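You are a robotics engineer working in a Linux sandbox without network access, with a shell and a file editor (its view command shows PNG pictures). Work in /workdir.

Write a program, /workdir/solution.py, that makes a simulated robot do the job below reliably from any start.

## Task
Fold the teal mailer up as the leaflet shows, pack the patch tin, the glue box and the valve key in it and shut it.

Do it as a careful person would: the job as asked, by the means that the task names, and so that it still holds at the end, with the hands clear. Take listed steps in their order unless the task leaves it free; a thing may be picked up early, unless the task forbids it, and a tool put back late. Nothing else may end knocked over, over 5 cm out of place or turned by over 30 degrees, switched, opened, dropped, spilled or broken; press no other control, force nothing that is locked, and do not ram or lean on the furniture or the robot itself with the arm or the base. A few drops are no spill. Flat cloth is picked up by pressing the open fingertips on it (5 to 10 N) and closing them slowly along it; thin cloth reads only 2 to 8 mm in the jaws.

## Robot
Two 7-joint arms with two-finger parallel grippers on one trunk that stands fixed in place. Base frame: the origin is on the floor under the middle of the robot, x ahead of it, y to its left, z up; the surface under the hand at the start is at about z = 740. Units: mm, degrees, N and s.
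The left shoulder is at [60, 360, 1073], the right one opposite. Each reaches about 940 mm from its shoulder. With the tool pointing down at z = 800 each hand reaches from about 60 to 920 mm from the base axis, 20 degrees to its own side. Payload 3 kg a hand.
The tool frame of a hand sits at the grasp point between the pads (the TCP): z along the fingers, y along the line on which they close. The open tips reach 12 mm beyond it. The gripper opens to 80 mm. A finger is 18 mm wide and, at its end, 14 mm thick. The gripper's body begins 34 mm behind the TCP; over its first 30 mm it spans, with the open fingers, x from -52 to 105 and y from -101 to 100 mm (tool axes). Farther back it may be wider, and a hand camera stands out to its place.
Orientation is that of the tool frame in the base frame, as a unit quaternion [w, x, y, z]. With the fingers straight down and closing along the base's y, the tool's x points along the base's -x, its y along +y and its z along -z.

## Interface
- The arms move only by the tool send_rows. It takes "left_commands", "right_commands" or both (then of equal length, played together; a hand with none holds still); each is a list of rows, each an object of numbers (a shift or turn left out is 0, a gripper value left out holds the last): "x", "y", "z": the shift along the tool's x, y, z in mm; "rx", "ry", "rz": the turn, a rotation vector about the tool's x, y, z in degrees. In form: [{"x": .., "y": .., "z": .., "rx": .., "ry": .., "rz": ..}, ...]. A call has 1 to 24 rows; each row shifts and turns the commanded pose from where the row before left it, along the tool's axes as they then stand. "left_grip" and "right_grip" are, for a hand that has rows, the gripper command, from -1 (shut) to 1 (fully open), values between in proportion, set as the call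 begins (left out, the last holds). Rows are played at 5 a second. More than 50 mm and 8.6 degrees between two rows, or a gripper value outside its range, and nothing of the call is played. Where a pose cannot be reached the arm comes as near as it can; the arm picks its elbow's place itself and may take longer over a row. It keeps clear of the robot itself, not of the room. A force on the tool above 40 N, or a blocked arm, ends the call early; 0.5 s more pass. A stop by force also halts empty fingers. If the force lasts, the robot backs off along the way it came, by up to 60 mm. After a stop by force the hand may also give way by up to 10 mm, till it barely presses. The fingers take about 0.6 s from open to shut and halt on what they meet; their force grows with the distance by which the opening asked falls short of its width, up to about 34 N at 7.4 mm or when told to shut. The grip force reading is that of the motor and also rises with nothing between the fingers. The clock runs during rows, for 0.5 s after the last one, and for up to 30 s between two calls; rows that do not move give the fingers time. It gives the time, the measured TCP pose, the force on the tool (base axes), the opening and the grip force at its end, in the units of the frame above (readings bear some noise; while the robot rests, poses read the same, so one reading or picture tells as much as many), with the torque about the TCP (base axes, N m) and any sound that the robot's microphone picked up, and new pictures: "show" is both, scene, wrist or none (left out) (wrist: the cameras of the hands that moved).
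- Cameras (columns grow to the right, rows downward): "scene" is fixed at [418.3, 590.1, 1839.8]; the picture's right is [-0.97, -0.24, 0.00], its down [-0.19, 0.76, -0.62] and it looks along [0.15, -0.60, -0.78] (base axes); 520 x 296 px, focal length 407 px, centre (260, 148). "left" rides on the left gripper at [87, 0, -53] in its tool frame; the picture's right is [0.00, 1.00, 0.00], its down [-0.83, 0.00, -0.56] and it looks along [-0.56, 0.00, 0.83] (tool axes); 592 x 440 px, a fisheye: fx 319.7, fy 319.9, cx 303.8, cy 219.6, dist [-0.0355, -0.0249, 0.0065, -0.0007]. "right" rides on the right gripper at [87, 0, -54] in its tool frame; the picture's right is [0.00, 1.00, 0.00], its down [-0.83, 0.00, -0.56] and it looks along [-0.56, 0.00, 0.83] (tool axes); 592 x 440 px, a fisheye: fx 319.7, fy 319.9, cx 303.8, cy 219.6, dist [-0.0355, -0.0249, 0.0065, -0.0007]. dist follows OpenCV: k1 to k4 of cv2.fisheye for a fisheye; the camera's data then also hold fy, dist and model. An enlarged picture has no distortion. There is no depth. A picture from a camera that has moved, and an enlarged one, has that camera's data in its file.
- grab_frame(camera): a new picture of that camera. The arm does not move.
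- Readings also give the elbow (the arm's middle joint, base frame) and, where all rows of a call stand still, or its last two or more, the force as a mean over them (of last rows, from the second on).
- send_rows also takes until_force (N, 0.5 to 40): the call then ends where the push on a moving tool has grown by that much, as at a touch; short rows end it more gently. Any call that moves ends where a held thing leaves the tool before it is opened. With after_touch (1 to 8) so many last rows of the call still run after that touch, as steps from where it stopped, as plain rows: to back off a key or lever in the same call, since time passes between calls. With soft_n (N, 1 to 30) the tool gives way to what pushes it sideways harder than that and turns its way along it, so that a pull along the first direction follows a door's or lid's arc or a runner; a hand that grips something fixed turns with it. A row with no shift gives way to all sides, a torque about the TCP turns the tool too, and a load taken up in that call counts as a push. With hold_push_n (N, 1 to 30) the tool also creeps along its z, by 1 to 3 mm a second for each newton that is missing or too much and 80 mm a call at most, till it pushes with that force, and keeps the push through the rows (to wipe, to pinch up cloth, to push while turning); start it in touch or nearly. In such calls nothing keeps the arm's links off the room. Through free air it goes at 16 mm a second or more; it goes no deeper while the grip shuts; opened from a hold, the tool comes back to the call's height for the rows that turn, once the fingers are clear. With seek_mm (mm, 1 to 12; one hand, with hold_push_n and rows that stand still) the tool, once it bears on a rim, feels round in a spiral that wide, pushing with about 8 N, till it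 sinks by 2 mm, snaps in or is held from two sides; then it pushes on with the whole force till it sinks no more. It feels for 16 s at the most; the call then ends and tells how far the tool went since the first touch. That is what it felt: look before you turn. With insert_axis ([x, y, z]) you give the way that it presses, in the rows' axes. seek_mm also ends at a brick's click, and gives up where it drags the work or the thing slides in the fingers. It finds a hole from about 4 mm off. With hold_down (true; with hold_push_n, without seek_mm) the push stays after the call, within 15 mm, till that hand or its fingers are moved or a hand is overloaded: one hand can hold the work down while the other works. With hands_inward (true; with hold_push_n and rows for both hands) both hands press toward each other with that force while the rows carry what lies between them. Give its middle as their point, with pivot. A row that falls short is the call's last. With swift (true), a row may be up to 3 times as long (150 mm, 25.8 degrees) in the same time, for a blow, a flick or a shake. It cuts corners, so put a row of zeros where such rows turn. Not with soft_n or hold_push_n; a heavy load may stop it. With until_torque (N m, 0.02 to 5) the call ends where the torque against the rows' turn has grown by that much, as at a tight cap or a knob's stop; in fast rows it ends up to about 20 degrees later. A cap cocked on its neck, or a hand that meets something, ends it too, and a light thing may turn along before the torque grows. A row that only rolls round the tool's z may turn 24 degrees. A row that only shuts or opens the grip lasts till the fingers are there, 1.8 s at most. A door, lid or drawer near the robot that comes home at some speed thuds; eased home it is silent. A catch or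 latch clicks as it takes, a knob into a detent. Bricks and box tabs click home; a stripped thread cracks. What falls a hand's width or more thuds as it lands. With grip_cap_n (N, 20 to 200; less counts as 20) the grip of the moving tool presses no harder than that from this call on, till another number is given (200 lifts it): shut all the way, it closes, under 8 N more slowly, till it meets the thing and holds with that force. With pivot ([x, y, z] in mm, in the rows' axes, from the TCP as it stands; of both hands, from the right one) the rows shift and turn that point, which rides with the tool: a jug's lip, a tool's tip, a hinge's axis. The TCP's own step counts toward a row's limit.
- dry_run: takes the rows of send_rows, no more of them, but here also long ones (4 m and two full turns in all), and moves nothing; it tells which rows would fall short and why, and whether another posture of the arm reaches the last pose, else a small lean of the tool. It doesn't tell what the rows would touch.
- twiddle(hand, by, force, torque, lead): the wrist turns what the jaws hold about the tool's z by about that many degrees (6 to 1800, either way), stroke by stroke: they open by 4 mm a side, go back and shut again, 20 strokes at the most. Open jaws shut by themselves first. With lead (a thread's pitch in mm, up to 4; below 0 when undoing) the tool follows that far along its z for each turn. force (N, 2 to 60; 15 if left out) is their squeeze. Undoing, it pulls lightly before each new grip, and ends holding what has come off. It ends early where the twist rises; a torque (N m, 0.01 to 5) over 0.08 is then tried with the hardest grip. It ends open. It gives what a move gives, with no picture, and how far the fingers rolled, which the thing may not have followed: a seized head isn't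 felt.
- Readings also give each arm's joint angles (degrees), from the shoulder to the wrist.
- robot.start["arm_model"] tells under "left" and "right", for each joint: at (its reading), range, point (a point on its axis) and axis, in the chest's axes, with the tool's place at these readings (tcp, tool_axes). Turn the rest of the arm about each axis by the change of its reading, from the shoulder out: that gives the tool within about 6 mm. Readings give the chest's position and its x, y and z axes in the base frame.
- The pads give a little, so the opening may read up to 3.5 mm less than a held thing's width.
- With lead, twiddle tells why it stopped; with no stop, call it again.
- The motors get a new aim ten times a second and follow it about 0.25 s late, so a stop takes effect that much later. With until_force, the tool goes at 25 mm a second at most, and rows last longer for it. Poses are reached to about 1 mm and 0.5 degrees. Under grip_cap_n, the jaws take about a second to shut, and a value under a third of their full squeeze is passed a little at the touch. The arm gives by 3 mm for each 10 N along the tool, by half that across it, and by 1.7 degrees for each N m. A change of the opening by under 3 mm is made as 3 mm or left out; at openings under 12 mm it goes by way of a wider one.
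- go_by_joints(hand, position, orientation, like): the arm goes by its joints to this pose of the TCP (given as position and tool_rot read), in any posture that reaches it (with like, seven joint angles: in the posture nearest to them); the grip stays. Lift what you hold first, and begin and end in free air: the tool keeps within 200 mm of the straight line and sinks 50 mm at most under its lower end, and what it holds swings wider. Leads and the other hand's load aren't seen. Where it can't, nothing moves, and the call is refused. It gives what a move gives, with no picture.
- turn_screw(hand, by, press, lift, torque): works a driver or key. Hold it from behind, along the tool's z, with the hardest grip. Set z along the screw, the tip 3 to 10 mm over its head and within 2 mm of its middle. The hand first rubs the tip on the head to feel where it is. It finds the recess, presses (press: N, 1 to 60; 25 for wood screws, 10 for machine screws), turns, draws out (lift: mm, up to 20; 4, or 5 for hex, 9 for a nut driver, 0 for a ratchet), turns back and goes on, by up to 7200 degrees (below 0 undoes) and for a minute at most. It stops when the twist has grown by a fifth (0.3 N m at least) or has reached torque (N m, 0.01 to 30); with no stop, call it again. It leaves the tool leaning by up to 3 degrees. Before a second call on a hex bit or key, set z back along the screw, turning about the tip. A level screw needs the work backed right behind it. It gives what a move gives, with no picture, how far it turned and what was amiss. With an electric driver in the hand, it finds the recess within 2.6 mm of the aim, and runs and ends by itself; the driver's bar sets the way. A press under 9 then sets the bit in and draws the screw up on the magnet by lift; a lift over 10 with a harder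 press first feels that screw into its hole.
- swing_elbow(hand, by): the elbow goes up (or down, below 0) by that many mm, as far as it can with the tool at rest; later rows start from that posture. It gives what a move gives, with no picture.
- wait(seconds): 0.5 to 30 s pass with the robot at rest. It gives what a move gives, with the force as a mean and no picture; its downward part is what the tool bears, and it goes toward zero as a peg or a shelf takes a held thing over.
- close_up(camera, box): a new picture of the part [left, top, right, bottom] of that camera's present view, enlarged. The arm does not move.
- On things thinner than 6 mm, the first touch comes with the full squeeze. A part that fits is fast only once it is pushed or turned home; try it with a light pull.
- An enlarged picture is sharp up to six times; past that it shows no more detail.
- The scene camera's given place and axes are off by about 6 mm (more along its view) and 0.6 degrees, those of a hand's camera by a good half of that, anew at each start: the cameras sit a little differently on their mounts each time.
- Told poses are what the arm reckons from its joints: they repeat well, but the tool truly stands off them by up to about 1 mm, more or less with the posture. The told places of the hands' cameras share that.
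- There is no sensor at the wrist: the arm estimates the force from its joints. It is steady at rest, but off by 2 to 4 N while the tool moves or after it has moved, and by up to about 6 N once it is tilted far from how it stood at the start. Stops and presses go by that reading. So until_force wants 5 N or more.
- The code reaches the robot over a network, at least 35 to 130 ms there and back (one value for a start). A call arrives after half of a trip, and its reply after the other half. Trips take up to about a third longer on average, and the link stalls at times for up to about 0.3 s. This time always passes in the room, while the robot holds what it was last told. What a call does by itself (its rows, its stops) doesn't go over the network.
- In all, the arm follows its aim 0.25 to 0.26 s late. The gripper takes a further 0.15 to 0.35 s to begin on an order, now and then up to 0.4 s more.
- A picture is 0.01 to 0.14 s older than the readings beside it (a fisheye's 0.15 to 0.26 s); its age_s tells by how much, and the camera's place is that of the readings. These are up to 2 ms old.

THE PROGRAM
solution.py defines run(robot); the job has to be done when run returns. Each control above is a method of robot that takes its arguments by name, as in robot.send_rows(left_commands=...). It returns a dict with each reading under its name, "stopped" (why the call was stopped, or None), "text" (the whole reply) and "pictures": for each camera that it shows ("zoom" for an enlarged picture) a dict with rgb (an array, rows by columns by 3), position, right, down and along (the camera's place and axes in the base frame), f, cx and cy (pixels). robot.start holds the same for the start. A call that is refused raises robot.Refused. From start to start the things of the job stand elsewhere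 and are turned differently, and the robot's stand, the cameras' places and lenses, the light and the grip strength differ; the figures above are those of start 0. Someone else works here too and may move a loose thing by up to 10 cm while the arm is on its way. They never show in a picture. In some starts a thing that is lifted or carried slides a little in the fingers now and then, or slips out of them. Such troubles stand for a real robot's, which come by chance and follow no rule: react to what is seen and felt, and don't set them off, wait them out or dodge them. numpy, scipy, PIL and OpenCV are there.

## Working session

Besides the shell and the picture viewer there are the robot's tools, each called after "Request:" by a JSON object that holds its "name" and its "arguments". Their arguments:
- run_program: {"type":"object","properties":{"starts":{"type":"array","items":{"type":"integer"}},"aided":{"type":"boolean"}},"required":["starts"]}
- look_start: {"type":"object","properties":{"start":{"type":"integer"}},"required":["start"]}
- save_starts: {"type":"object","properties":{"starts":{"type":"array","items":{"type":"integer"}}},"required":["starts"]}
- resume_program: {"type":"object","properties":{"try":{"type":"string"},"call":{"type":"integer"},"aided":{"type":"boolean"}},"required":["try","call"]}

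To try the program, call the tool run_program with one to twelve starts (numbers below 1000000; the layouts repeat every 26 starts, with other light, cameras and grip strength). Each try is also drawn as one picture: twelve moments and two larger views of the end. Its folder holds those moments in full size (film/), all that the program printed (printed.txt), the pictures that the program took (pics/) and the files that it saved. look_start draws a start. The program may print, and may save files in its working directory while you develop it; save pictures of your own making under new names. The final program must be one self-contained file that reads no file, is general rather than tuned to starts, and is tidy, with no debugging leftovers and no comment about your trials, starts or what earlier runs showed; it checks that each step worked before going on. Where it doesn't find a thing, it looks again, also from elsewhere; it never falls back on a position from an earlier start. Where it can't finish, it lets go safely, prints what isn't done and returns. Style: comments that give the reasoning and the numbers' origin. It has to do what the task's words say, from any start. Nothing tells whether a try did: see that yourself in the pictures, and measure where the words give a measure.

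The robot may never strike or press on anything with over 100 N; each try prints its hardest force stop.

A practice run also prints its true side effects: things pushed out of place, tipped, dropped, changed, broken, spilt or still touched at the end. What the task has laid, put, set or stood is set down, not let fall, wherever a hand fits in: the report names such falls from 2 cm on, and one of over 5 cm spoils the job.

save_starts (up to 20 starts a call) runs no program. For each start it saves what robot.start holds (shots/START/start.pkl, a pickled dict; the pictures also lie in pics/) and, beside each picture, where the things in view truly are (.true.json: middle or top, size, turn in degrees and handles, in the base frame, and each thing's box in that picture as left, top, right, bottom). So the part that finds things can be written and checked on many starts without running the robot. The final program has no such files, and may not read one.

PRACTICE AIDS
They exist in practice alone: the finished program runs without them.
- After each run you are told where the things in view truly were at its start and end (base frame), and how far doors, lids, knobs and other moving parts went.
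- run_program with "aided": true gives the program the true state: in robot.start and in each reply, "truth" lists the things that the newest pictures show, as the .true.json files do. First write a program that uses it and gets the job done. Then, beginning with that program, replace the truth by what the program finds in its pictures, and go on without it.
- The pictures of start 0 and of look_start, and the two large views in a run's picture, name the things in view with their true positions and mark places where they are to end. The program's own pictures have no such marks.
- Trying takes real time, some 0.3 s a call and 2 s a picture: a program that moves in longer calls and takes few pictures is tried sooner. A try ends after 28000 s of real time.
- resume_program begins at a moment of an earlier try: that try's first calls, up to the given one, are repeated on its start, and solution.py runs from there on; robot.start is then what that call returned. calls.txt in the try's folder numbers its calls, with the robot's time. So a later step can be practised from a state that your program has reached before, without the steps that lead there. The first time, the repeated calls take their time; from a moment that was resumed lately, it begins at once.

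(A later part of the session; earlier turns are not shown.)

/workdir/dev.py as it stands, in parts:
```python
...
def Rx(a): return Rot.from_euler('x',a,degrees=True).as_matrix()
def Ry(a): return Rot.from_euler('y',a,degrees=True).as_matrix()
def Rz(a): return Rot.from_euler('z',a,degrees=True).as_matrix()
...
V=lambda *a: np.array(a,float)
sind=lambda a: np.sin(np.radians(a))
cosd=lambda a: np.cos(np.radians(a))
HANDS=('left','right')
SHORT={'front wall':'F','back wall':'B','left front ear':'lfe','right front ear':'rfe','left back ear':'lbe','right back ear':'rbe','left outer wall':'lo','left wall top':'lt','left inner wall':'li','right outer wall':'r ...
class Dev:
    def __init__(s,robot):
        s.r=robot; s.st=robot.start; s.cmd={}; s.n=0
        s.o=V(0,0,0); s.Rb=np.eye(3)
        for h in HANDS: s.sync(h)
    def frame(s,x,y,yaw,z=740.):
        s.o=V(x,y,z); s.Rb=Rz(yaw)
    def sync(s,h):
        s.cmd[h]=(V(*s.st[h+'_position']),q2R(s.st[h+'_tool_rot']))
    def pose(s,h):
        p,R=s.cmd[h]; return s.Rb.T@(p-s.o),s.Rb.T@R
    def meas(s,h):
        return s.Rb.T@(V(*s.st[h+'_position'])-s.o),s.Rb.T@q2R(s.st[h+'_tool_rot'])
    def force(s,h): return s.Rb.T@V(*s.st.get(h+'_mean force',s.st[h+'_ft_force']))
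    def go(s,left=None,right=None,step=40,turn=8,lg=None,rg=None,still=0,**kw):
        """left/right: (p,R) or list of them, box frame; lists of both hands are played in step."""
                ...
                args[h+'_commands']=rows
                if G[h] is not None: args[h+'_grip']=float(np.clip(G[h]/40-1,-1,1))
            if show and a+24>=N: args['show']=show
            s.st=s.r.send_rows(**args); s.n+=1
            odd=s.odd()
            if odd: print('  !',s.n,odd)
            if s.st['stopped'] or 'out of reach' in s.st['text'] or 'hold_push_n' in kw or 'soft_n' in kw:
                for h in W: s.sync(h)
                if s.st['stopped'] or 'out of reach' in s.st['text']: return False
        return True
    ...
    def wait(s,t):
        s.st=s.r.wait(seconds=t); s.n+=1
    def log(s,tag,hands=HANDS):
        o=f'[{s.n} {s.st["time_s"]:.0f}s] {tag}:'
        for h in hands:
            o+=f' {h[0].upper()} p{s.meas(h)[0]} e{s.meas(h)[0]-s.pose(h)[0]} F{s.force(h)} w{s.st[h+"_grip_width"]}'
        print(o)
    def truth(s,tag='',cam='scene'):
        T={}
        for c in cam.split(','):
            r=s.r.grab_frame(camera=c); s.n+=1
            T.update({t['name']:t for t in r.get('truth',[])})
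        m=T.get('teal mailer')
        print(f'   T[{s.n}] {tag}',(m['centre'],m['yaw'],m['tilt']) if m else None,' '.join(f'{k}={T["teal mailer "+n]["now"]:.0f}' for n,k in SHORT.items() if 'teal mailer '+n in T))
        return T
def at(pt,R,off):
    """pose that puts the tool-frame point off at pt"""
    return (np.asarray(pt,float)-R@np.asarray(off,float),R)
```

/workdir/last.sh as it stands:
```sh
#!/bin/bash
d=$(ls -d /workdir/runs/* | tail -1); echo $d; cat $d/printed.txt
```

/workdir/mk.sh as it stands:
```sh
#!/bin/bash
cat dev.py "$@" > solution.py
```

Request:
{"name": "run_program", "arguments": {"starts": [7], "aided": true}}

```text
start 7: the program ran to its end; ended at 29 s after 24 calls; force stops 0; side effects: rk box is still touched; picture: runs/011_start7/film.png
truly, at the start (base frame, mm): teal mailer middle [580.0, -29.0, 742.0], turned -91.0 degrees; patch tin middle [483.0, 162.0, 748.0], turned 170.0 degrees; teal mailer inside top [584.0, -29.0, 743.0], turned -91.0 degrees; glue box middle [481.0, -317.0, 748.0], turned 36.0 degrees; valve key middle [596.0, -383.0, 748.0], turned -120.0 degrees; teal mailer left front ear middle [503.0, 80.0, 742.0], turned to 0.0 degrees (shut 90.0, open 0.0); teal mailer left outer wall middle [582.0, 88.0, 742.0], turned to 0.0 degrees (shut 90.0, open 0.0); teal mailer left wall top middle [583.0, 121.0, 742.0], turned to -0.0 degrees (shut 90.0, open 0.0); teal mailer left inner wall middle [584.0, 152.0, 742.0], turned to -0.0 degrees (shut 90.0, open 0.0); teal mailer front wall middle [500.0, -27.0, 742.0], turned to -0.0 degrees (shut 90.0, open 0.0); teal mailer left back ear middle [661.0, 77.0, 741.0], turned to 0.0 degrees (shut 90.0, open 0.0); teal mailer right inner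 wall middle [576.0, -210.0, 742.0], turned to -0.0 degrees (shut 90.0, open 0.0); teal mailer back wall middle [661.0, -31.0, 741.0], turned to -0.0 degrees (shut 90.0, open 0.0); teal mailer right wall top middle [577.0, -179.0, 742.0], turned to -0.0 degrees (shut 90.0, open 0.0); teal mailer left lid wing middle [742.0, 66.0, 741.0], turned to 0.0 degrees (shut 90.0, open 0.0); teal mailer right outer wall middle [577.0, -147.0, 742.0], turned to 0.0 degrees (shut 90.0, open 0.0)
truly, at the end (base frame, mm): teal mailer middle [582.0, -28.0, 741.0], turned -91.0 degrees; patch tin middle [483.0, 162.0, 748.0], turned 170.0 degrees; teal mailer inside top [586.0, -28.0, 743.0], turned -91.0 degrees; glue box middle [481.0, -317.0, 748.0], turned 36.0 degrees; valve key middle [596.0, -383.0, 748.0], turned -120.0 degrees; teal mailer left outer wall middle [584.0, 90.0, 742.0], turned to 0.0 degrees (shut 90.0, open 0.0); teal mailer right wall top middle [578.0, -177.0, 742.0], turned to -0.5 degrees (shut 90.0, open 0.0); teal mailer right outer wall middle [579.0, -145.0, 742.0], turned to 0.7 degrees (shut 90.0, open 0.0); teal mailer right inner wall middle [578.0, -209.0, 742.0], turned to -0.3 degrees (shut 90.0, open 0.0); teal mailer left wall top middle [585.0, 122.0, 742.0], turned to -0.0 degrees (shut 90.0, open 0.0); teal mailer left front ear middle [505.0, 82.0, 742.0], turned to 0.0 degrees (shut 90.0, open 0.0); teal mailer left back ear middle [663.0, 78.0, 742.0], turned to 0.0 degrees (shut 90.0, open 0.0); teal mailer right back ear middle [658.0, -137.0, 742.0], turned to 0.0 degrees (shut 90.0, open 0.0); teal mailer front wall middle [501.0, -26.0, 742.0], turned to 0.0 degrees (shut 90.0, open 0.0); teal mailer back wall middle [662.0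, -29.0, 741.0], turned to -0.0 degrees (shut 90.0, open 0.0); teal mailer left inner wall middle [586.0, 154.0, 742.0], turned to -0.0 degrees (shut 90.0, open 0.0)
truly, parts that move: teal mailer left front ear turns from 90 (shut) to 0 (open) degrees: 0 at the start, 0 to 0 on the way, 0 at the end; teal mailer left outer wall turns from 90 (shut) to 0 (open) degrees: 0 at the start, 0 to 0 on the way, 0 at the end; teal mailer left wall top turns from 90 (shut) to 0 (open) degrees: -0 at the start, -0 to -0 on the way, -0 at the end; teal mailer left inner wall turns from 90 (shut) to 0 (open) degrees: -0 at the start, -0 to -0 on the way, -0 at the end; teal mailer front wall turns from 90 (shut) to 0 (open) degrees: -0 at the start, -0 to -0 on the way, 0 at the end; teal mailer left back ear turns from 90 (shut) to 0 (open) degrees: 0 at the start, 0 to 0 on the way, 0 at the end; teal mailer right inner wall turns from 90 (shut) to 0 (open) degrees: -0 at the start, -0.3 to 12.7 on the way, -0.3 at the end; teal mailer back wall turns from 90 (shut) to 0 (open) degrees: -0 at the start, -0 to -0 on the way, -0 at the end
[4 8s] hold: L p[ 0.1 60.1 16.6] e[0.1 0.1 5.6] F[-4.2  2.7 12.8] w0.0 R p[  -0.1 -171.8   60.8] e[-0.1  0.2  0.8] F[-1.2 -0.1  0.1] w80.0
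   T[5] held ([580.0, -29.0, 741.0], -91.0, 0) F=0 B=0 lfe=0 rfe=0 lbe=0 rbe=0 lo=0 lt=-0 ro=0 rt=-0 ri=-0
[7 10s] r low: L p[ 0.3 60.  16.7] e[0.3 0.  5.7] F[-3.5  2.4 12.6] w0.0 R p[  24.5 -173.    15.3] e[-0.5  0.7  0.4] F[-0.4  2.3  0.6] w80.0
[8 12s] r -208: L p[ 0.4 60.  16.6] e[0.4 0.  5.6] F[-3.4  1.2 13. ] w0.0 R p[  25.  -169.9   15.4] e[-0.  -1.2  0.5] F[ 1.6 -1.3  0.5] w80.0
[9 13s] r -206: L p[ 0.6 60.5 16.6] e[0.6 0.5 5.6] F[-3.1  1.9 13.1] w0.0 R p[  24.8 -169.    15.4] e[-0.2 -2.3  0.5] F[ 2.5 -4.5  1. ] w80.0
[10 15s] r -204: L p[ 1.  61.3 16.9] e[1.  1.3 5.9] F[-2.4  3.9 13.2] w0.0 R p[  25.4 -168.    15.3] e[ 0.4 -3.3  0.4] F[ 1.7 -7.5  1.1] w80.0
[11 16s] r -202: L p[ 1.1 62.2 17.1] e[1.1 2.2 6.1] F[-2.6  5.9 12.6] w0.0 R p[  25.3 -166.9   15.2] e[ 0.3 -4.2  0.3] F[  1.9 -10.2   1.5] w80.0
   T[12]  ([581.0, -27.0, 741.0], -91.0, 0) F=0 B=0 lfe=0 rfe=0 lbe=0 rbe=0 lo=0 lt=-0 ro=-0 rt=-0 ri=0
[13 18s] a 2: R p[  25.3 -166.7   19. ] e[ 0.3 -4.1  0.1] F[ 1.3 -9.   1.1] w80.0
   T[14] 2 ([581.0, -27.0, 741.0], -91.0, 0) F=0 B=0 lfe=0 rfe=0 lbe=0 rbe=0 lo=0 lt=-0 ro=1 rt=1 ri=1
[15 19s] a 4: R p[  25.  -166.6   23.3] e[-0.  -4.2  0.5] F[ 1.9 -8.   0.5] w80.0
   T[16] 4 ([581.0, -27.0, 741.0], -91.0, 0) F=0 B=0 lfe=0 rfe=0 lbe=0 rbe=0 lo=0 lt=-0 ro=1 rt=3 ri=3
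[17 21s] a 6: R p[  25.1 -165.9   27.5] e[ 0.1 -3.8  0.7] F[ 0.1 -8.4  2.3] w80.0
   T[18] 6 ([581.0, -27.0, 741.0], -91.0, 0) F=0 B=0 lfe=0 rfe=0 lbe=0 rbe=0 lo=0 lt=-0 ro=-0 rt=6 ri=6
[19 23s] a 10: R p[  25.5 -163.6   36. ] e[ 0.5 -2.6  1.3] F[ 0.1 -6.8  1.2] w80.0
   T[20] 10 ([581.0, -27.0, 741.0], -91.0, 0) F=0 B=0 lfe=0 rfe=0 lbe=0 rbe=0 lo=0 lt=-0 ro=-0 rt=10 ri=10
[21 26s] a 20: R p[  25.5 -157.3   55.3] e[ 0.5 -1.5  1.4] F[ 0.  -4.8  0.9] w80.0
   T[22] 20 ([581.0, -27.0, 741.0], -91.0, 0) F=0 B=0 lfe=0 lbe=0 rbe=0 lo=0 lt=-0 li=-0 ro=7 rt=13 ri=13
[23 29s] a 30: R p[  25.1 -147.4   73.3] e[0.1 0.  1.4] F[-0.2  0.3  0.1] w80.0
   T[24] 30 ([582.0, -28.0, 741.0], -91.0, 0) F=0 B=-0 lfe=0 lbe=0 rbe=0 lo=0 lt=-0 li=-0 ro=1 rt=-0 ri=-0
```

```bash
cd /workdir && cat > e1.py <<'E'
def run(robot):
    d=Dev(robot); d.frame(579.7,-29.1,-1.3)
    RL=Ry(20)@Rx(-10)@Rz(150)@D
    RR=Ry(-3)@Rz(90)@D
    d.go(left=(V(60,150,200),D),right=(V(-70,-150,200),D),lg=0)
    d.go(left=(V(60,150,200),Rz(90)@D),right=(V(-80,-150,60),RR))
    d.go(left=(V(130,-25,60),RL),right=(V(-80,-30,60),RR))
    d.go(left=(V(130,-25,22),RL))
    d.go(left=(V(130,-25,11),RL),step=2,still=2); d.log('hold')
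    off=V(0,40,12)
    d.go(right=at((-113,-30,5),RR,off))
    d.go(right=at((-113,-30,0.8),RR,off),step=2); d.log('r low')
    d.go(right=at((-102,-30,0.8),RR,off),step=2,still=2); d.log('r push')
    def arc(a0,a1,r,dz=.8): return [at((-51.5-r*cosd(a),-30,dz+r*sind(a)),RR,off) for a in np.arange(a0,a1+.1,5)]
    d.go(right=arc(5,20,50.5),still=2); d.log('20'); d.truth('20','right')
    d.go(right=arc(25,45,50.5),still=2); d.log('45'); d.truth('45','right')
    def rel(a):
        p,R=d.pose('right')
        d.go(right=(p+V(0,0,60),R)) if a>100 else d.go(right=(p+V(-45,0,0),R),step=10)
        d.truth('rel %g'%a,'right')
        d.wait(10); d.truth('rel+10 %g'%a,'right')
    d.go(right=at((-70,-30,35),RR,off),step=5,still=2); d.log('65'); d.truth('65','right')
    rel(65)
    d.go(right=at((-110,-30,14),RR,off),step=10)
    d.go(right=at((-75,-30,14),RR,off),step=5)
    d.go(right=at((-54,-30,35),RR,off),step=5,still=2); d.log('90'); d.truth('90','right')
    rel(90)
E
./mk.sh e1.py
```

```text
(no output)
```

Request:
{"name": "run_program", "arguments": {"starts": [7], "aided": true}}

```text
start 7: the program ran to its end; ended at 70 s after 30 calls; force stops 0; side effects: none; picture: runs/012_start7/film.png
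truly, at the start (base frame, mm): teal mailer middle [580.0, -29.0, 742.0], turned -91.0 degrees; patch tin middle [483.0, 162.0, 748.0], turned 170.0 degrees; teal mailer inside top [584.0, -29.0, 743.0], turned -91.0 degrees; glue box middle [481.0, -317.0, 748.0], turned 36.0 degrees; valve key middle [596.0, -383.0, 748.0], turned -120.0 degrees; teal mailer left front ear middle [503.0, 80.0, 742.0], turned to 0.0 degrees (shut 90.0, open 0.0); teal mailer left outer wall middle [582.0, 88.0, 742.0], turned to 0.0 degrees (shut 90.0, open 0.0); teal mailer left wall top middle [583.0, 121.0, 742.0], turned to -0.0 degrees (shut 90.0, open 0.0); teal mailer left inner wall middle [584.0, 152.0, 742.0], turned to -0.0 degrees (shut 90.0, open 0.0); teal mailer front wall middle [500.0, -27.0, 742.0], turned to -0.0 degrees (shut 90.0, open 0.0); teal mailer left back ear middle [661.0, 77.0, 741.0], turned to 0.0 degrees (shut 90.0, open 0.0); teal mailer right inner wall middle [576.0, -210.0, 742.0], turned to -0.0 degrees (shut 90.0, open 0.0); teal mailer back wall middle [661.0, -31.0, 741.0], turned to -0.0 degrees (shut 90.0, open 0.0); teal mailer right wall top middle [577.0, -179.0, 742.0], turned to -0.0 degrees (shut 90.0, open 0.0); teal mailer left lid wing middle [742.0, 66.0, 741.0], turned to 0.0 degrees (shut 90.0, open 0.0); teal mailer right outer wall middle [577.0, -147.0, 742.0], turned to 0.0 degrees (shut 90.0, open 0.0)
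truly, at the end (base frame, mm): teal mailer middle [580.0, -29.0, 742.0], turned -91.0 degrees; patch tin middle [483.0, 162.0, 748.0], turned 170.0 degrees; teal mailer inside top [584.0, -29.0, 743.0], turned -91.0 degrees; glue box middle [481.0, -317.0, 748.0], turned 36.0 degrees; valve key middle [596.0, -383.0, 748.0], turned -120.0 degrees; teal mailer right front ear middle [499.0, -135.0, 742.0], turned to 0.0 degrees (shut 90.0, open 0.0); teal mailer front wall middle [500.0, -27.0, 742.0], turned to -0.0 degrees (shut 90.0, open 0.0); teal mailer left back ear middle [661.0, 77.0, 741.0], turned to 0.0 degrees (shut 90.0, open 0.0); teal mailer back wall middle [661.0, -31.0, 741.0], turned to -0.0 degrees (shut 90.0, open 0.0); teal mailer left lid wing middle [742.0, 66.0, 741.0], turned to 0.0 degrees (shut 90.0, open 0.0); teal mailer lid middle [739.0, -33.0, 741.0], turned to 0.0 degrees (shut 90.0, open 0.0); teal mailer right outer wall middle [577.0, -147.0, 742.0], turned to 0.0 degrees (shut 90.0, open 0.0); teal mailer left outer wall middle [582.0, 88.0, 742.0], turned to 0.0 degrees (shut 90.0, open 0.0); teal mailer right wall top middle [577.0, -179.0, 742.0], turned to -0.0 degrees (shut 90.0, open 0.0); teal mailer left wall top middle [583.0, 121.0, 742.0], turned to -0.0 degrees (shut 90.0, open 0.0); teal mailer tuck flap middle [814.0, -34.0, 741.0], turned to 0.0 degrees (shut 90.0, open 0.0)
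truly, parts that move: teal mailer left front ear turns from 90 (shut) to 0 (open) degrees: 0 at the start, 0 to 0 on the way, 0 at the end; teal mailer left outer wall turns from 90 (shut) to 0 (open) degrees: 0 at the start, 0 to 0 on the way, 0 at the end; teal mailer left wall top turns from 90 (shut) to 0 (open) degrees: -0 at the start, -0 to -0 on the way, -0 at the end; teal mailer left inner wall turns from 90 (shut) to 0 (open) degrees: -0 at the start, -0 to -0 on the way, -0 at the end; teal mailer front wall turns from 90 (shut) to 0 (open) degrees: -0 at the start, -0 to -0 on the way, -0 at the end; teal mailer left back ear turns from 90 (shut) to 0 (open) degrees: 0 at the start, 0 to 0 on the way, 0 at the end; teal mailer right inner wall turns from 90 (shut) to 0 (open) degrees: -0 at the start, -0 to -0 on the way, -0 at the end; teal mailer back wall turns from 90 (shut) to 0 (open) degrees: -0 at the start, -0 to -0 on the way, -0 at the end
3.4  45.4] F[ 2.1 -0.7  0.3] w80.0
[12 38s] r push: L p[ 97.   56.3 125.3] e[-33.   81.3 114.3] F[-0.9  0.   0.4] w0.0 R p[-77.7 -83.5  60.3] e[-15.  -53.5  45.4] F[1.1 0.5 0.7] w80.0
  ! 13 right hand out of reach, approached as far as the arm can: row 1 (row 1: the arm would meet the other arm; short by 4.0 mm and 0.0 degrees)
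[13 39s] 20: L p[ 97.   56.3 125.3] e[-33.   81.3 114.3] F[-0.8 -0.1  0.4] w0.0 R p[-77.7 -83.5  60.3] e[0. 0. 0.] F[1.2 0.5 0.7] w80.0
   T[14] 20 ([580.0, -29.0, 742.0], -91.0, 0) F=-0 B=-0 rfe=0 lbe=0 rbe=-0 lo=0 ro=0 rt=-0 ri=-0 lid=0 lw=0
  ! 15 right hand out of reach, approached as far as the arm can: row 1 (row 1: the arm would meet the other arm; short by 31.0 mm and 0.0 degrees)
[15 40s] 45: L p[ 97.   56.3 125.3] e[-33.   81.3 114.3] F[-0.7  0.1  0.4] w0.0 R p[-77.7 -83.5  60.3] e[0. 0. 0.] F[1.2 0.4 0.7] w80.0
   T[16] 45 ([580.0, -29.0, 742.0], -91.0, 0) F=-0 B=-0 rfe=0 lbe=0 rbe=-0 lo=0 ro=0 rt=-0 ri=-0 lid=0 lw=0
  ! 17 right hand out of reach, approached as far as the arm can: row 1 (row 1: the arm would meet the other arm; short by 5.0 mm and 0.0 degrees)
[17 41s] 65: L p[ 97.   56.3 125.3] e[-33.   81.3 114.3] F[-0.9 -0.   0.4] w0.0 R p[-77.7 -83.5  60.3] e[0. 0. 0.] F[1.2 0.5 0.7] w80.0
   T[18] 65 ([580.0, -29.0, 742.0], -91.0, 0) F=-0 B=-0 rfe=0 lbe=0 rbe=-0 lo=0 ro=0 rt=-0 ri=-0 lid=0 lw=0
   T[20] rel 65 ([580.0, -29.0, 742.0], -91.0, 0) F=-0 B=-0 rfe=0 lbe=0 lo=0 lt=-0 ro=0 rt=-0 ri=-0 lid=0 lw=0
   T[22] rel+10 65 ([580.0, -29.0, 742.0], -91.0, 0) F=-0 B=-0 rfe=0 lbe=0 lo=0 lt=-0 ro=0 rt=-0 ri=-0 lid=0 lw=0
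  ! 23 right hand out of reach, approached as far as the arm can: row 4 (row 4: the arm would meet the other arm; short by 9.0 mm and 0.0 degrees)
  ! 24 right hand out of reach, approached as far as the arm can: row 1 (row 1: the arm would meet the other arm; short by 5.0 mm and 0.0 degrees)
  ! 25 right hand out of reach, approached as far as the arm can: row 1 (row 1: the arm would meet the other arm; short by 5.0 mm and 0.0 degrees)
[25 57s] 90: L p[ 97.   56.3 125.3] e[-33.   81.3 114.3] F[-0.7  0.2  0.2] w0.0 R p[-106.5  -66.1   50. ] e[0. 0. 0.] F[ 0.8 -0.4  0.4] w80.0
   T[26] 90 ([580.0, -29.0, 742.0], -91.0, 0) F=-0 B=-0 lfe=0 rfe=0 lbe=0 lo=0 ro=0 rt=-0 ri=-0 lid=0 lw=0
   T[28] rel 90 ([580.0, -29.0, 742.0], -91.0, 0) F=-0 B=-0 rfe=0 lbe=0 lo=0 lt=-0 ro=0 rt=-0 lid=0 lw=0 tuck=0
   T[30] rel+10 90 ([580.0, -29.0, 742.0], -91.0, 0) F=-0 B=-0 rfe=0 lbe=0 lo=0 lt=-0 ro=0 rt=-0 lid=0 lw=0 tuck=0
```

```bash
cd /workdir && ./last.sh | head -12 | cut -c1-420
```

```text
/workdir/runs/012_start7
  ! 3 left hand out of reach, approached as far as the arm can: row 5 (row 5: joint 7 at its end (1 is at the shoulder); short by 5.0 mm and 2.0 degrees)
  ! 4 left hand out of reach, approached as far as the arm can: row 1 (row 1: joint 7 at its end (1 is at the shoulder); short by 34.0 mm and 8.0 degrees)
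[8 27s] hold: L p[ 97.   56.3 125.3] e[-33.   81.3 114.3] F[-0.9  0.   0.5] w0.0 R p[-79.7 -83.4  60.3] e[0. 0. 0.] F[ 2.1 -0.5  0.4] w80.0
  ! 9 right hand out of reach, approached as far as the arm can: row 1 (row 1: the arm would meet the other arm; short by 34.0 mm and 0.0 degrees)
[11 36s] r low: L p[ 97.   56.3 125.3] e[-33.   81.3 114.3] F[-0.9 -0.   0.3] w0.0 R p[-79.7 -83.4  60.3] e[ -6.  -53.4  45.4] F[ 2.1 -0.7  0.3] w80.0
[12 38s] r push: L p[ 97.   56.3 125.3] e[-33.   81.3 114.3] F[-0.9  0.   0.4] w0.0 R p[-77.7 -83.5  60.3] e[-15.  -53.5  45.4] F[1.1 0.5 0.7] w80.0
  ! 13 right hand out of reach, approached as far as the arm can: row 1 (row 1: the arm would meet the other arm; short by 4.0 mm and 0.0 degrees)
[13 39s] 20: L p[ 97.   56.3 125.3] e[-33.   81.3 114.3] F[-0.8 -0.1  0.4] w0.0 R p[-77.7 -83.5  60.3] e[0. 0. 0.] F[1.2 0.5 0.7] w80.0
   T[14] 20 ([580.0, -29.0, 742.0], -91.0, 0) F=-0 B=-0 rfe=0 lbe=0 rbe=-0 lo=0 ro=0 rt=-0 ri=-0 lid=0 lw=0
  ! 15 right hand out of reach, approached as far as the arm can: row 1 (row 1: the arm would meet the other arm; short by 31.0 mm and 0.0 degrees)
[15 40s] 45: L p[ 97.   56.3 125.3] e[-33.   81.3 114.3] F[-0.7  0.1  0.4] w0.0 R p[-77.7 -83.5  60.3] e[0. 0. 0.] F[1.2 0.4 0.7] w80.0
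```

```bash
cd /workdir && python3 - <<'E'
s=open('e1.py').read()
s=s.replace("RL=Ry(20)@Rx(-10)@Rz(150)@D","RL=Rx(-25)@Ry(10)@Rz(-180)@D").replace("left=(V(60,150,200),Rz(90)@D)","left=(V(100,150,200),Rz(-90)@D)").replace("V(130,-25,22)","V(130,-10,24)").replace("V(130,-25,60)","V(130,-10,60)").replace("V(130,-25,11)","V(130,-10,13)")
s=s.replace("d.log('hold')","d.log('hold')")
open('e1.py','w').write(s)
s=open('dev.py').read()
s=s.replace("""                if s.st['stopped'] or 'out of reach' in s.st['text']: return False""","""                if 'out of reach' in s.st['text'] and s.strict: s.log('short'); print(s.joints()); raise SystemExit_()
                if s.st['stopped'] or 'out of reach' in s.st['text']: return False""")
s=s.replace("class Dev:\n","class SystemExit_(Exception): pass\nclass Dev:\n    strict=True\n    def joints(s): return {h:s.st[h+'_joint angles'] for h in HANDS}\n")
open('dev.py','w').write(s)
E
./mk.sh e1.py
```

```text
(no output)
```

Request:
{"name": "run_program", "arguments": {"starts": [7], "aided": true}}

```text
start 7: the program ran to its end; ended at 52 s after 26 calls; force stops 0; side effects: rk box back is still touched; rk box lid is still touched; picture: runs/013_start7/film.png
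truly, at the start (base frame, mm): teal mailer middle [580.0, -29.0, 742.0], turned -91.0 degrees; patch tin middle [483.0, 162.0, 748.0], turned 170.0 degrees; teal mailer inside top [584.0, -29.0, 743.0], turned -91.0 degrees; glue box middle [481.0, -317.0, 748.0], turned 36.0 degrees; valve key middle [596.0, -383.0, 748.0], turned -120.0 degrees; teal mailer left front ear middle [503.0, 80.0, 742.0], turned to 0.0 degrees (shut 90.0, open 0.0); teal mailer left outer wall middle [582.0, 88.0, 742.0], turned to 0.0 degrees (shut 90.0, open 0.0); teal mailer left wall top middle [583.0, 121.0, 742.0], turned to -0.0 degrees (shut 90.0, open 0.0); teal mailer left inner wall middle [584.0, 152.0, 742.0], turned to -0.0 degrees (shut 90.0, open 0.0); teal mailer front wall middle [500.0, -27.0, 742.0], turned to -0.0 degrees (shut 90.0, open 0.0); teal mailer left back ear middle [661.0, 77.0, 741.0], turned to 0.0 degrees (shut 90.0, open 0.0); teal mailer right inner wall middle [576.0, -210.0, 742.0], turned to -0.0 degrees (shut 90.0, open 0.0); teal mailer back wall middle [661.0, -31.0, 741.0], turned to -0.0 degrees (shut 90.0, open 0.0); teal mailer right wall top middle [577.0, -179.0, 742.0], turned to -0.0 degrees (shut 90.0, open 0.0); teal mailer left lid wing middle [742.0, 66.0, 741.0], turned to 0.0 degrees (shut 90.0, open 0.0); teal mailer right outer wall middle [577.0, -147.0, 742.0], turned to 0.0 degrees (shut 90.0, open 0.0)
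truly, at the end (base frame, mm): teal mailer middle [597.0, -29.0, 742.0], turned -90.0 degrees; patch tin middle [483.0, 162.0, 748.0], turned 170.0 degrees; teal mailer inside top [601.0, -30.0, 743.0], turned -90.0 degrees; glue box middle [481.0, -317.0, 748.0], turned 36.0 degrees; valve key middle [596.0, -383.0, 748.0], turned -120.0 degrees; teal mailer back wall middle [678.0, -30.0, 742.0], turned to -0.3 degrees (shut 90.0, open 0.0); teal mailer lid middle [756.0, -30.0, 741.0], turned to 0.3 degrees (shut 90.0, open 0.0); teal mailer front wall middle [517.0, -29.0, 742.0], turned to -0.5 degrees (shut 90.0, open 0.0); teal mailer right front ear middle [517.0, -136.0, 742.0], turned to -0.0 degrees (shut 90.0, open 0.0); teal mailer right lid wing middle [756.0, -128.0, 742.0], turned to 0.1 degrees (shut 90.0, open 0.0); teal mailer right back ear middle [675.0, -137.0, 742.0], turned to 0.0 degrees (shut 90.0, open 0.0); teal mailer left lid wing middle [757.0, 68.0, 742.0], turned to 0.1 degrees (shut 90.0, open 0.0); teal mailer tuck flap middle [832.0, -31.0, 742.0], turned to 0.0 degrees (shut 90.0, open 0.0); teal mailer left back ear middle [677.0, 77.0, 742.0], turned to 0.0 degrees (shut 90.0, open 0.0); teal mailer right outer wall middle [596.0, -147.0, 742.0], turned to -0.1 degrees (shut 90.0, open 0.0); teal mailer left front ear middle [518.0, 78.0, 742.0], turned to -0.0 degrees (shut 90.0, open 0.0)
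truly, parts that move: teal mailer left front ear turns from 90 (shut) to 0 (open) degrees: 0 at the start, 0 to 0 on the way, -0 at the end; teal mailer left outer wall turns from 90 (shut) to 0 (open) degrees: 0 at the start, 0 to 0 on the way, 0 at the end; teal mailer left wall top turns from 90 (shut) to 0 (open) degrees: -0 at the start, -0 to -0 on the way, -0 at the end; teal mailer left inner wall turns from 90 (shut) to 0 (open) degrees: -0 at the start, -0 to -0 on the way, -0 at the end; teal mailer front wall turns from 90 (shut) to 0 (open) degrees: -0 at the start, -0.5 to 5.1 on the way, -0.5 at the end; teal mailer left back ear turns from 90 (shut) to 0 (open) degrees: 0 at the start, 0 to 0 on the way, 0 at the end; teal mailer right inner wall turns from 90 (shut) to 0 (open) degrees: -0 at the start, -0 to -0 on the way, -0 at the end; teal mailer back wall turns from 90 (shut) to 0 (open) degrees: -0 at the start, -0.4 to 7.8 on the way, -0.3 at the end
[5 11s] hold: L p[131.   -9.6  18.7] e[1.  0.4 5.7] F[-4.  -0.8 11.4] w0.0 R p[-80.1 -29.7  60.7] e[-0.1  0.3  0.7] F[ 0.2 -0.   0.4] w80.0
[7 13s] r low: L p[131.1  -9.6  18.8] e[1.1 0.4 5.8] F[-3.6 -0.9 11.3] w0.0 R p[-74.  -29.8  15.6] e[-0.4  0.2  0.7] F[1.4 0.8 1.9] w80.0
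[8 16s] r push: L p[133.4  -9.2  19.2] e[3.4 0.8 6.2] F[ 3.2 -2.6  9.9] w0.0 R p[-65.6 -29.6  15.1] e[-3.   0.4  0.2] F[-7.1 -1.2  3.5] w80.0
[9 17s] 20: L p[134.1  -8.8  19.1] e[4.1 1.2 6.1] F[ 6.3 -3.4  9. ] w0.0 R p[-64.1 -30.   30.3] e[-4.5  0.  -1.8] F[-10.3  -1.    1. ] w80.0
   T[10] 20 ([585.0, -29.0, 748.0], -91.0, 5) F=0 B=3 lfe=0 rfe=0 lbe=0 rbe=0 ro=-0 lid=2 lw=0 rw=0 tuck=0
[11 20s] 45: L p[134.6  -8.   19.3] e[4.6 2.  6.3] F[ 7.  -1.4  9.2] w0.0 R p[-53.3 -29.7  49.9] e[-5.4  0.3 -0.7] F[-12.9  -0.8   3.1] w80.0
   T[12] 45 ([592.0, -29.0, 753.0], -91.0, 10) F=5 B=8 lfe=0 rfe=0 lbe=0 rbe=0 ro=-0 lid=2 lw=0 rw=0 tuck=0
[13 22s] 65: L p[133.1  -8.1  18.8] e[3.1 1.9 5.8] F[ 2.7 -0.7  9.6] w0.0 R p[-31.  -30.5  49.9] e[-0.3 -0.5  0.8] F[0.7 0.4 1.4] w80.0
   T[14] 65 ([597.0, -29.0, 742.0], -90.0, 0) F=-0 B=-0 rfe=-0 lbe=0 rbe=0 ro=-0 rt=-0 lid=0 lw=0 rw=0 tuck=0
   T[16] rel 65 ([597.0, -29.0, 742.0], -90.0, 0) F=-0 B=-0 lfe=-0 rfe=-0 lbe=0 rbe=0 ro=-0 lid=0 lw=0 rw=0 tuck=0
   T[18] rel+10 65 ([597.0, -29.0, 742.0], -90.0, 0) F=-0 B=-0 lfe=-0 rfe=-0 lbe=0 rbe=0 ro=-0 lid=0 lw=0 rw=0 tuck=0
[21 40s] 90: L p[132.9  -8.2  18.8] e[2.9 1.8 5.8] F[ 2.1 -0.6  9.8] w0.0 R p[-14.4 -29.8  49. ] e[ 0.3  0.2 -0.1] F[0.6 0.2 0.9] w80.0
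   T[22] 90 ([597.0, -29.0, 742.0], -90.0, 0) F=-0 B=-0 rfe=-0 lbe=0 rbe=0 ro=-0 rt=-0 lid=0 lw=0 rw=0 tuck=0
   T[24] rel 90 ([597.0, -29.0, 742.0], -90.0, 0) F=-0 B=-0 lfe=-0 rfe=-0 lbe=0 rbe=0 ro=-0 lid=0 lw=0 rw=0 tuck=0
   T[26] rel+10 90 ([597.0, -29.0, 742.0], -90.0, 0) F=-0 B=-0 lfe=-0 rfe=-0 lbe=0 rbe=0 ro=-0 lid=0 lw=0 rw=0 tuck=0
```

```bash
cd /workdir && cat > e1.py <<'E'
def run(robot):
    d=Dev(robot); d.frame(579.7,-29.1,-1.3)
    RL=Rx(-20)@Rz(-90)@D
    RR=Ry(-3)@Rz(90)@D
    d.go(left=(V(0,150,200),D),right=(V(-70,-150,200),D),lg=45)
    d.go(left=(V(5,60,60),RL),right=(V(-80,-40,60),RR))
    d.go(left=(V(5,60,22),RL))
    d.go(left=(V(5,60,9),RL),step=2,still=2); d.log('hold')
    off=V(0,40,12); v=-40
    d.go(right=at((-113,v,5),RR,off))
    d.go(right=at((-113,v,0.8),RR,off),step=2)
    d.go(right=at((-103,v,0.8),RR,off),step=2,still=2); d.log('r push')
    def arc(a0,a1,r,dz=.8): return [at((-51.5-r*cosd(a),v,dz+r*sind(a)),RR,off) for a in np.arange(a0,a1+.1,5)]
    d.go(right=arc(5,20,51.5),still=2); d.log('20',['right']); d.truth('20','right')
    d.go(right=arc(25,45,51.5),still=2); d.log('45',['right']); d.truth('45','right')
    def rel(a):
        p,R=d.pose('right')
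        d.go(right=(p+V(0,0,60),R)) if a>100 else d.go(right=(p+V(-45,0,0),R),step=10)
        d.truth('rel %g'%a,'right')
        d.wait(10); d.truth('rel+10 %g'%a,'right')
    d.go(right=at((-70,v,35),RR,off),step=5,still=2); d.log('65',['right']); d.truth('65','right')
    rel(65)
    d.go(right=at((-115,v,5),RR,off),step=10)
    d.go(right=at((-90,v,14),RR,off),step=5)
    d.go(right=at((-54,v,35),RR,off),step=5,still=2); d.log('90',['right']); d.truth('90','right')
    rel(90)
E
./mk.sh e1.py
```

```text
(no output)
```

Request:
{"name": "run_program", "arguments": {"starts": [7], "aided": true}}

```text
start 7: the program ran to its end; ended at 50 s after 25 calls; force stops 0; side effects: rk box is still touched; picture: runs/014_start7/film.png
truly, at the start (base frame, mm): teal mailer middle [580.0, -29.0, 742.0], turned -91.0 degrees; patch tin middle [483.0, 162.0, 748.0], turned 170.0 degrees; teal mailer inside top [584.0, -29.0, 743.0], turned -91.0 degrees; glue box middle [481.0, -317.0, 748.0], turned 36.0 degrees; valve key middle [596.0, -383.0, 748.0], turned -120.0 degrees; teal mailer left front ear middle [503.0, 80.0, 742.0], turned to 0.0 degrees (shut 90.0, open 0.0); teal mailer left outer wall middle [582.0, 88.0, 742.0], turned to 0.0 degrees (shut 90.0, open 0.0); teal mailer left wall top middle [583.0, 121.0, 742.0], turned to -0.0 degrees (shut 90.0, open 0.0); teal mailer left inner wall middle [584.0, 152.0, 742.0], turned to -0.0 degrees (shut 90.0, open 0.0); teal mailer front wall middle [500.0, -27.0, 742.0], turned to -0.0 degrees (shut 90.0, open 0.0); teal mailer left back ear middle [661.0, 77.0, 741.0], turned to 0.0 degrees (shut 90.0, open 0.0); teal mailer right inner wall middle [576.0, -210.0, 742.0], turned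 to -0.0 degrees (shut 90.0, open 0.0); teal mailer back wall middle [661.0, -31.0, 741.0], turned to -0.0 degrees (shut 90.0, open 0.0); teal mailer right wall top middle [577.0, -179.0, 742.0], turned to -0.0 degrees (shut 90.0, open 0.0); teal mailer left lid wing middle [742.0, 66.0, 741.0], turned to 0.0 degrees (shut 90.0, open 0.0); teal mailer right outer wall middle [577.0, -147.0, 742.0], turned to 0.0 degrees (shut 90.0, open 0.0)
truly, at the end (base frame, mm): teal mailer middle [583.0, -29.0, 741.0], turned -90.0 degrees; patch tin middle [483.0, 162.0, 748.0], turned 170.0 degrees; teal mailer inside top [587.0, -29.0, 743.0], turned -90.0 degrees; glue box middle [481.0, -317.0, 748.0], turned 36.0 degrees; valve key middle [596.0, -383.0, 748.0], turned -120.0 degrees; teal mailer left outer wall middle [584.0, 88.0, 742.0], turned to 0.0 degrees (shut 90.0, open 0.0); teal mailer front wall middle [503.0, -29.0, 741.0], turned to 0.0 degrees (shut 90.0, open 0.0); teal mailer right front ear middle [504.0, -136.0, 742.0], turned to 0.0 degrees (shut 90.0, open 0.0); teal mailer left back ear middle [663.0, 78.0, 742.0], turned to 0.0 degrees (shut 90.0, open 0.0); teal mailer left wall top middle [584.0, 121.0, 742.0], turned to -0.0 degrees (shut 90.0, open 0.0); teal mailer left front ear middle [505.0, 79.0, 742.0], turned to 0.0 degrees (shut 90.0, open 0.0); teal mailer back wall middle [664.0, -29.0, 741.0], turned to 0.0 degrees (shut 90.0, open 0.0); teal mailer right outer wall middle [583.0, -147.0, 741.0], turned to -0.0 degrees (shut 90.0, open 0.0); teal mailer left inner wall middle [584.0, 152.0, 742.0], turned to -0.0 degrees (shut 90.0, open 0.0); teal mailer right wall top middle [583.0, -179.0, 741.0], turned to 0.0 degrees (shut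 90.0, open 0.0); teal mailer left lid wing middle [743.0, 68.0, 742.0], turned to 0.0 degrees (shut 90.0, open 0.0)
truly, parts that move: teal mailer left front ear turns from 90 (shut) to 0 (open) degrees: 0 at the start, 0 to 0 on the way, 0 at the end; teal mailer left outer wall turns from 90 (shut) to 0 (open) degrees: 0 at the start, 0 to 0 on the way, 0 at the end; teal mailer left wall top turns from 90 (shut) to 0 (open) degrees: -0 at the start, -0 to -0 on the way, -0 at the end; teal mailer left inner wall turns from 90 (shut) to 0 (open) degrees: -0 at the start, -0 to -0 on the way, -0 at the end; teal mailer front wall turns from 90 (shut) to 0 (open) degrees: -0 at the start, -0 to -0 on the way, 0 at the end; teal mailer left back ear turns from 90 (shut) to 0 (open) degrees: 0 at the start, 0 to 0 on the way, 0 at the end; teal mailer right inner wall turns from 90 (shut) to 0 (open) degrees: -0 at the start, -0 to -0 on the way, -0 at the end; teal mailer back wall turns from 90 (shut) to 0 (open) degrees: -0 at the start, -0 to -0 on the way, 0 at the end
[4 8s] hold: L p[ 5.2 60.5 17.4] e[0.2 0.5 8.4] F[-5.7  3.4 19.5] w45.2 R p[-80.1 -40.1  61. ] e[-0.1 -0.1  1. ] F[-1.3 -0.3 -0.2] w80.0
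[7 13s] r push: L p[ 6.4 60.3 17.2] e[1.4 0.3 8.2] F[-2.   2.2 18.2] w45.0 R p[-66.9 -40.7  14.8] e[-3.2 -0.7 -0.1] F[-7.1 -1.4  3.4] w80.0
[8 14s] 20: R p[-60.8 -40.2  33.1] e[-0.2 -0.2  0.6] F[-0.2 -0.6 -0.1] w80.0
   T[9] 20 ([583.0, -29.0, 741.0], -90.0, 0) F=0 B=0 lfe=0 rfe=0 lbe=0 lo=0 lt=-0 li=-0 ro=-0 rt=0 ri=-0
[10 17s] 45: R p[-49.1 -39.7  52.1] e[-0.5  0.3  0.8] F[ 0.5  0.3 -0.3] w80.0
   T[11] 45 ([583.0, -29.0, 741.0], -90.0, 0) F=0 B=0 lfe=0 rfe=0 lbe=0 rbe=0 lo=0 lt=-0 li=-0 ro=-0 rt=0
[12 19s] 65: R p[-31.3 -40.3  48.9] e[-0.6 -0.3 -0.2] F[0.6 1.1 1.3] w80.0
   T[13] 65 ([583.0, -29.0, 741.0], -90.0, 0) F=0 B=0 lfe=0 rfe=0 lbe=0 rbe=0 lo=0 lt=-0 li=-0 ro=-0 rt=0
   T[15] rel 65 ([583.0, -29.0, 741.0], -90.0, 0) F=0 B=0 lfe=0 rfe=0 lbe=0 lo=0 lt=-0 li=-0 ro=-0 rt=0 lw=0
   T[17] rel+10 65 ([583.0, -29.0, 741.0], -90.0, 0) F=0 B=0 lfe=0 rfe=0 lbe=0 lo=0 lt=-0 li=-0 ro=-0 rt=0 lw=0
[20 37s] 90: R p[-15.3 -40.6  49.9] e[-0.6 -0.6  0.8] F[0.  1.2 0.4] w80.0
   T[21] 90 ([583.0, -29.0, 741.0], -90.0, 0) F=0 B=0 lfe=0 rfe=0 lbe=0 rbe=0 lo=0 lt=-0 li=-0 ro=-0 rt=0
   T[23] rel 90 ([583.0, -29.0, 741.0], -90.0, 0) F=0 B=0 lfe=0 rfe=0 lbe=0 lo=0 lt=-0 li=-0 ro=-0 rt=0 lw=0
   T[25] rel+10 90 ([583.0, -29.0, 741.0], -90.0, 0) F=0 B=0 lfe=0 rfe=0 lbe=0 lo=0 lt=-0 li=-0 ro=-0 rt=0 lw=0
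```

```bash
cd /workdir && cat > e2.py <<'E'
def run(robot):
    d=Dev(robot); d.strict=False
    d.go(left=(V(450,300,1050),D))
    def probe(tag,R,pt,off):
        d.go(right=at((pt[0],pt[1],750),R,off))
        d.go(right=at((pt[0],pt[1],744),R,off),step=3)
        d.go(right=at((pt[0],pt[1],736),R,off),step=1,until_force=5)
        d.go(right=(d.pose('right')[0]-V(0,0,.8),R),still=2)
        p,Rm=d.meas('right'); n=Rm.T@V(0,0,-1)
        print('P',tag,' '.join('%.4f'%x for x in n),'%.2f'%(p[2]-740),d.force('right')[2],d.st['right_grip_width'])
        d.go(right=at((pt[0],pt[1],760),R,off))
    d.odd=lambda:''
    d.go(right=(V(480,-200,900),Rz(90)@D))
    for t in (0,2,5,10,15,20,28,36):
        probe('out',Ry(-t)@Rz(90)@D,(430,-200) if t else (455,-250),V(0,50,12) if t else V(0,0,12))
    for t in (0,3,6,10,20,30):
        probe('in',Ry(-t)@Rz(90)@D,(425,-200),V(0,-41,12))
    for t in (5,10,20,30,42):
        probe('side',Rx(-t)@Ry(-2)@Rz(90)@D if t<20 else Rx(-t)@Ry(-2)@Rz(90)@D,(430,-230),V(-8,50,12))
E
./mk.sh e2.py
```

```text
(no output)
```

Request:
{"name": "run_program", "arguments": {"starts": [7]}}

```text
start 7: the program ran to its end; ended at 125 s after 97 calls; force stops 15, the hardest at 65 N; side effects: none; picture: runs/015_start7/film.png
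truly, at the start (base frame, mm): teal mailer middle [580.0, -29.0, 742.0], turned -91.0 degrees; patch tin middle [483.0, 162.0, 748.0], turned 170.0 degrees; teal mailer inside top [584.0, -29.0, 743.0], turned -91.0 degrees; glue box middle [481.0, -317.0, 748.0], turned 36.0 degrees; valve key middle [596.0, -383.0, 748.0], turned -120.0 degrees; teal mailer left front ear middle [503.0, 80.0, 742.0], turned to 0.0 degrees (shut 90.0, open 0.0); teal mailer left outer wall middle [582.0, 88.0, 742.0], turned to 0.0 degrees (shut 90.0, open 0.0); teal mailer left wall top middle [583.0, 121.0, 742.0], turned to -0.0 degrees (shut 90.0, open 0.0); teal mailer left inner wall middle [584.0, 152.0, 742.0], turned to -0.0 degrees (shut 90.0, open 0.0); teal mailer front wall middle [500.0, -27.0, 742.0], turned to -0.0 degrees (shut 90.0, open 0.0); teal mailer left back ear middle [661.0, 77.0, 741.0], turned to 0.0 degrees (shut 90.0, open 0.0); teal mailer right inner wall middle [576.0, -210.0, 742.0], turned to -0.0 degrees (shut 90.0, open 0.0); teal mailer back wall middle [661.0, -31.0, 741.0], turned to -0.0 degrees (shut 90.0, open 0.0); teal mailer right wall top middle [577.0, -179.0, 742.0], turned to -0.0 degrees (shut 90.0, open 0.0); teal mailer left lid wing middle [742.0, 66.0, 741.0], turned to 0.0 degrees (shut 90.0, open 0.0); teal mailer right outer wall middle [577.0, -147.0, 742.0], turned to 0.0 degrees (shut 90.0, open 0.0)
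truly, at the end (base frame, mm): teal mailer middle [580.0, -29.0, 742.0], turned -91.0 degrees; patch tin middle [483.0, 162.0, 748.0], turned 170.0 degrees; teal mailer inside top [584.0, -29.0, 743.0], turned -91.0 degrees; glue box middle [481.0, -317.0, 748.0], turned 36.0 degrees; valve key middle [596.0, -383.0, 748.0], turned -120.0 degrees; teal mailer right front ear middle [498.0, -135.0, 742.0], turned to -0.0 degrees (shut 90.0, open 0.0); teal mailer right inner wall middle [576.0, -210.0, 742.0], turned to 0.0 degrees (shut 90.0, open 0.0); teal mailer right wall top middle [577.0, -179.0, 741.0], turned to -0.0 degrees (shut 90.0, open 0.0); teal mailer right outer wall middle [577.0, -147.0, 742.0], turned to -0.0 degrees (shut 90.0, open 0.0); teal mailer front wall middle [500.0, -27.0, 742.0], turned to -0.0 degrees (shut 90.0, open 0.0); teal mailer right back ear middle [657.0, -138.0, 742.0], turned to -0.0 degrees (shut 90.0, open 0.0); teal mailer back wall middle [661.0, -31.0, 742.0], turned to -0.0 degrees (shut 90.0, open 0.0); teal mailer left front ear middle [503.0, 80.0, 742.0], turned to 0.0 degrees (shut 90.0, open 0.0); teal mailer right lid wing middle [737.0, -131.0, 742.0], turned to 0.0 degrees (shut 90.0, open 0.0); teal mailer left outer wall middle [582.0, 88.0, 742.0], turned to 0.0 degrees (shut 90.0, open 0.0); teal mailer lid middle [739.0, -33.0, 742.0], turned to 0.0 degrees (shut 90.0, open 0.0)
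truly, parts that move: teal mailer left front ear turns from 90 (shut) to 0 (open) degrees: 0 at the start, 0 to 0 on the way, 0 at the end; teal mailer left outer wall turns from 90 (shut) to 0 (open) degrees: 0 at the start, 0 to 0 on the way, 0 at the end; teal mailer left wall top turns from 90 (shut) to 0 (open) degrees: -0 at the start, -0 to -0 on the way, -0 at the end; teal mailer left inner wall turns from 90 (shut) to 0 (open) degrees: -0 at the start, -0 to -0 on the way, 0 at the end; teal mailer front wall turns from 90 (shut) to 0 (open) degrees: -0 at the start, -0 to -0 on the way, -0 at the end; teal mailer left back ear turns from 90 (shut) to 0 (open) degrees: 0 at the start, 0 to 0 on the way, 0 at the end; teal mailer right inner wall turns from 90 (shut) to 0 (open) degrees: -0 at the start, -0 to -0 on the way, 0 at the end; teal mailer back wall turns from 90 (shut) to 0 (open) degrees: -0 at the start, -0 to -0 on the way, -0 at the end
P out 0.0000 0.0000 1.0000 12.50 4.61 80.0
P out -0.0014 0.0297 0.9996 14.00 2.62 80.0
P out -0.0027 0.0820 0.9966 16.90 3.54 80.0
P out -0.0001 0.1719 0.9851 21.50 2.04 80.0
P out -0.0004 0.2580 0.9661 25.90 3.1 79.8
P out -0.0002 0.3425 0.9395 30.20 1.81 79.8
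P out -0.0003 0.4691 0.8832 36.50 3.95 79.8
P out -0.0074 0.5352 0.8447 46.40 0.18 80.0
P in -0.0100 -0.0636 0.9979 23.20 1.51 80.0
P in -0.0113 -0.0113 0.9999 21.80 0.87 80.0
P in -0.0097 0.0439 0.9990 18.90 1.5 80.0
P in -0.0094 0.1059 0.9943 16.10 1.01 80.0
P in -0.0122 0.2787 0.9603 9.00 0.46 80.0
P in -0.0343 0.4329 0.9008 11.90 0.4 80.0
P side -0.0860 0.0468 0.9952 11.10 2.47 80.0
P side -0.1719 0.0334 0.9845 12.40 4.61 80.0
P side -0.3386 0.0331 0.9403 13.30 4.27 80.0
P side -0.5062 0.0315 0.8618 14.00 3.49 80.0
P side -0.6727 0.0291 0.7394 13.90 3.3 80.0
```

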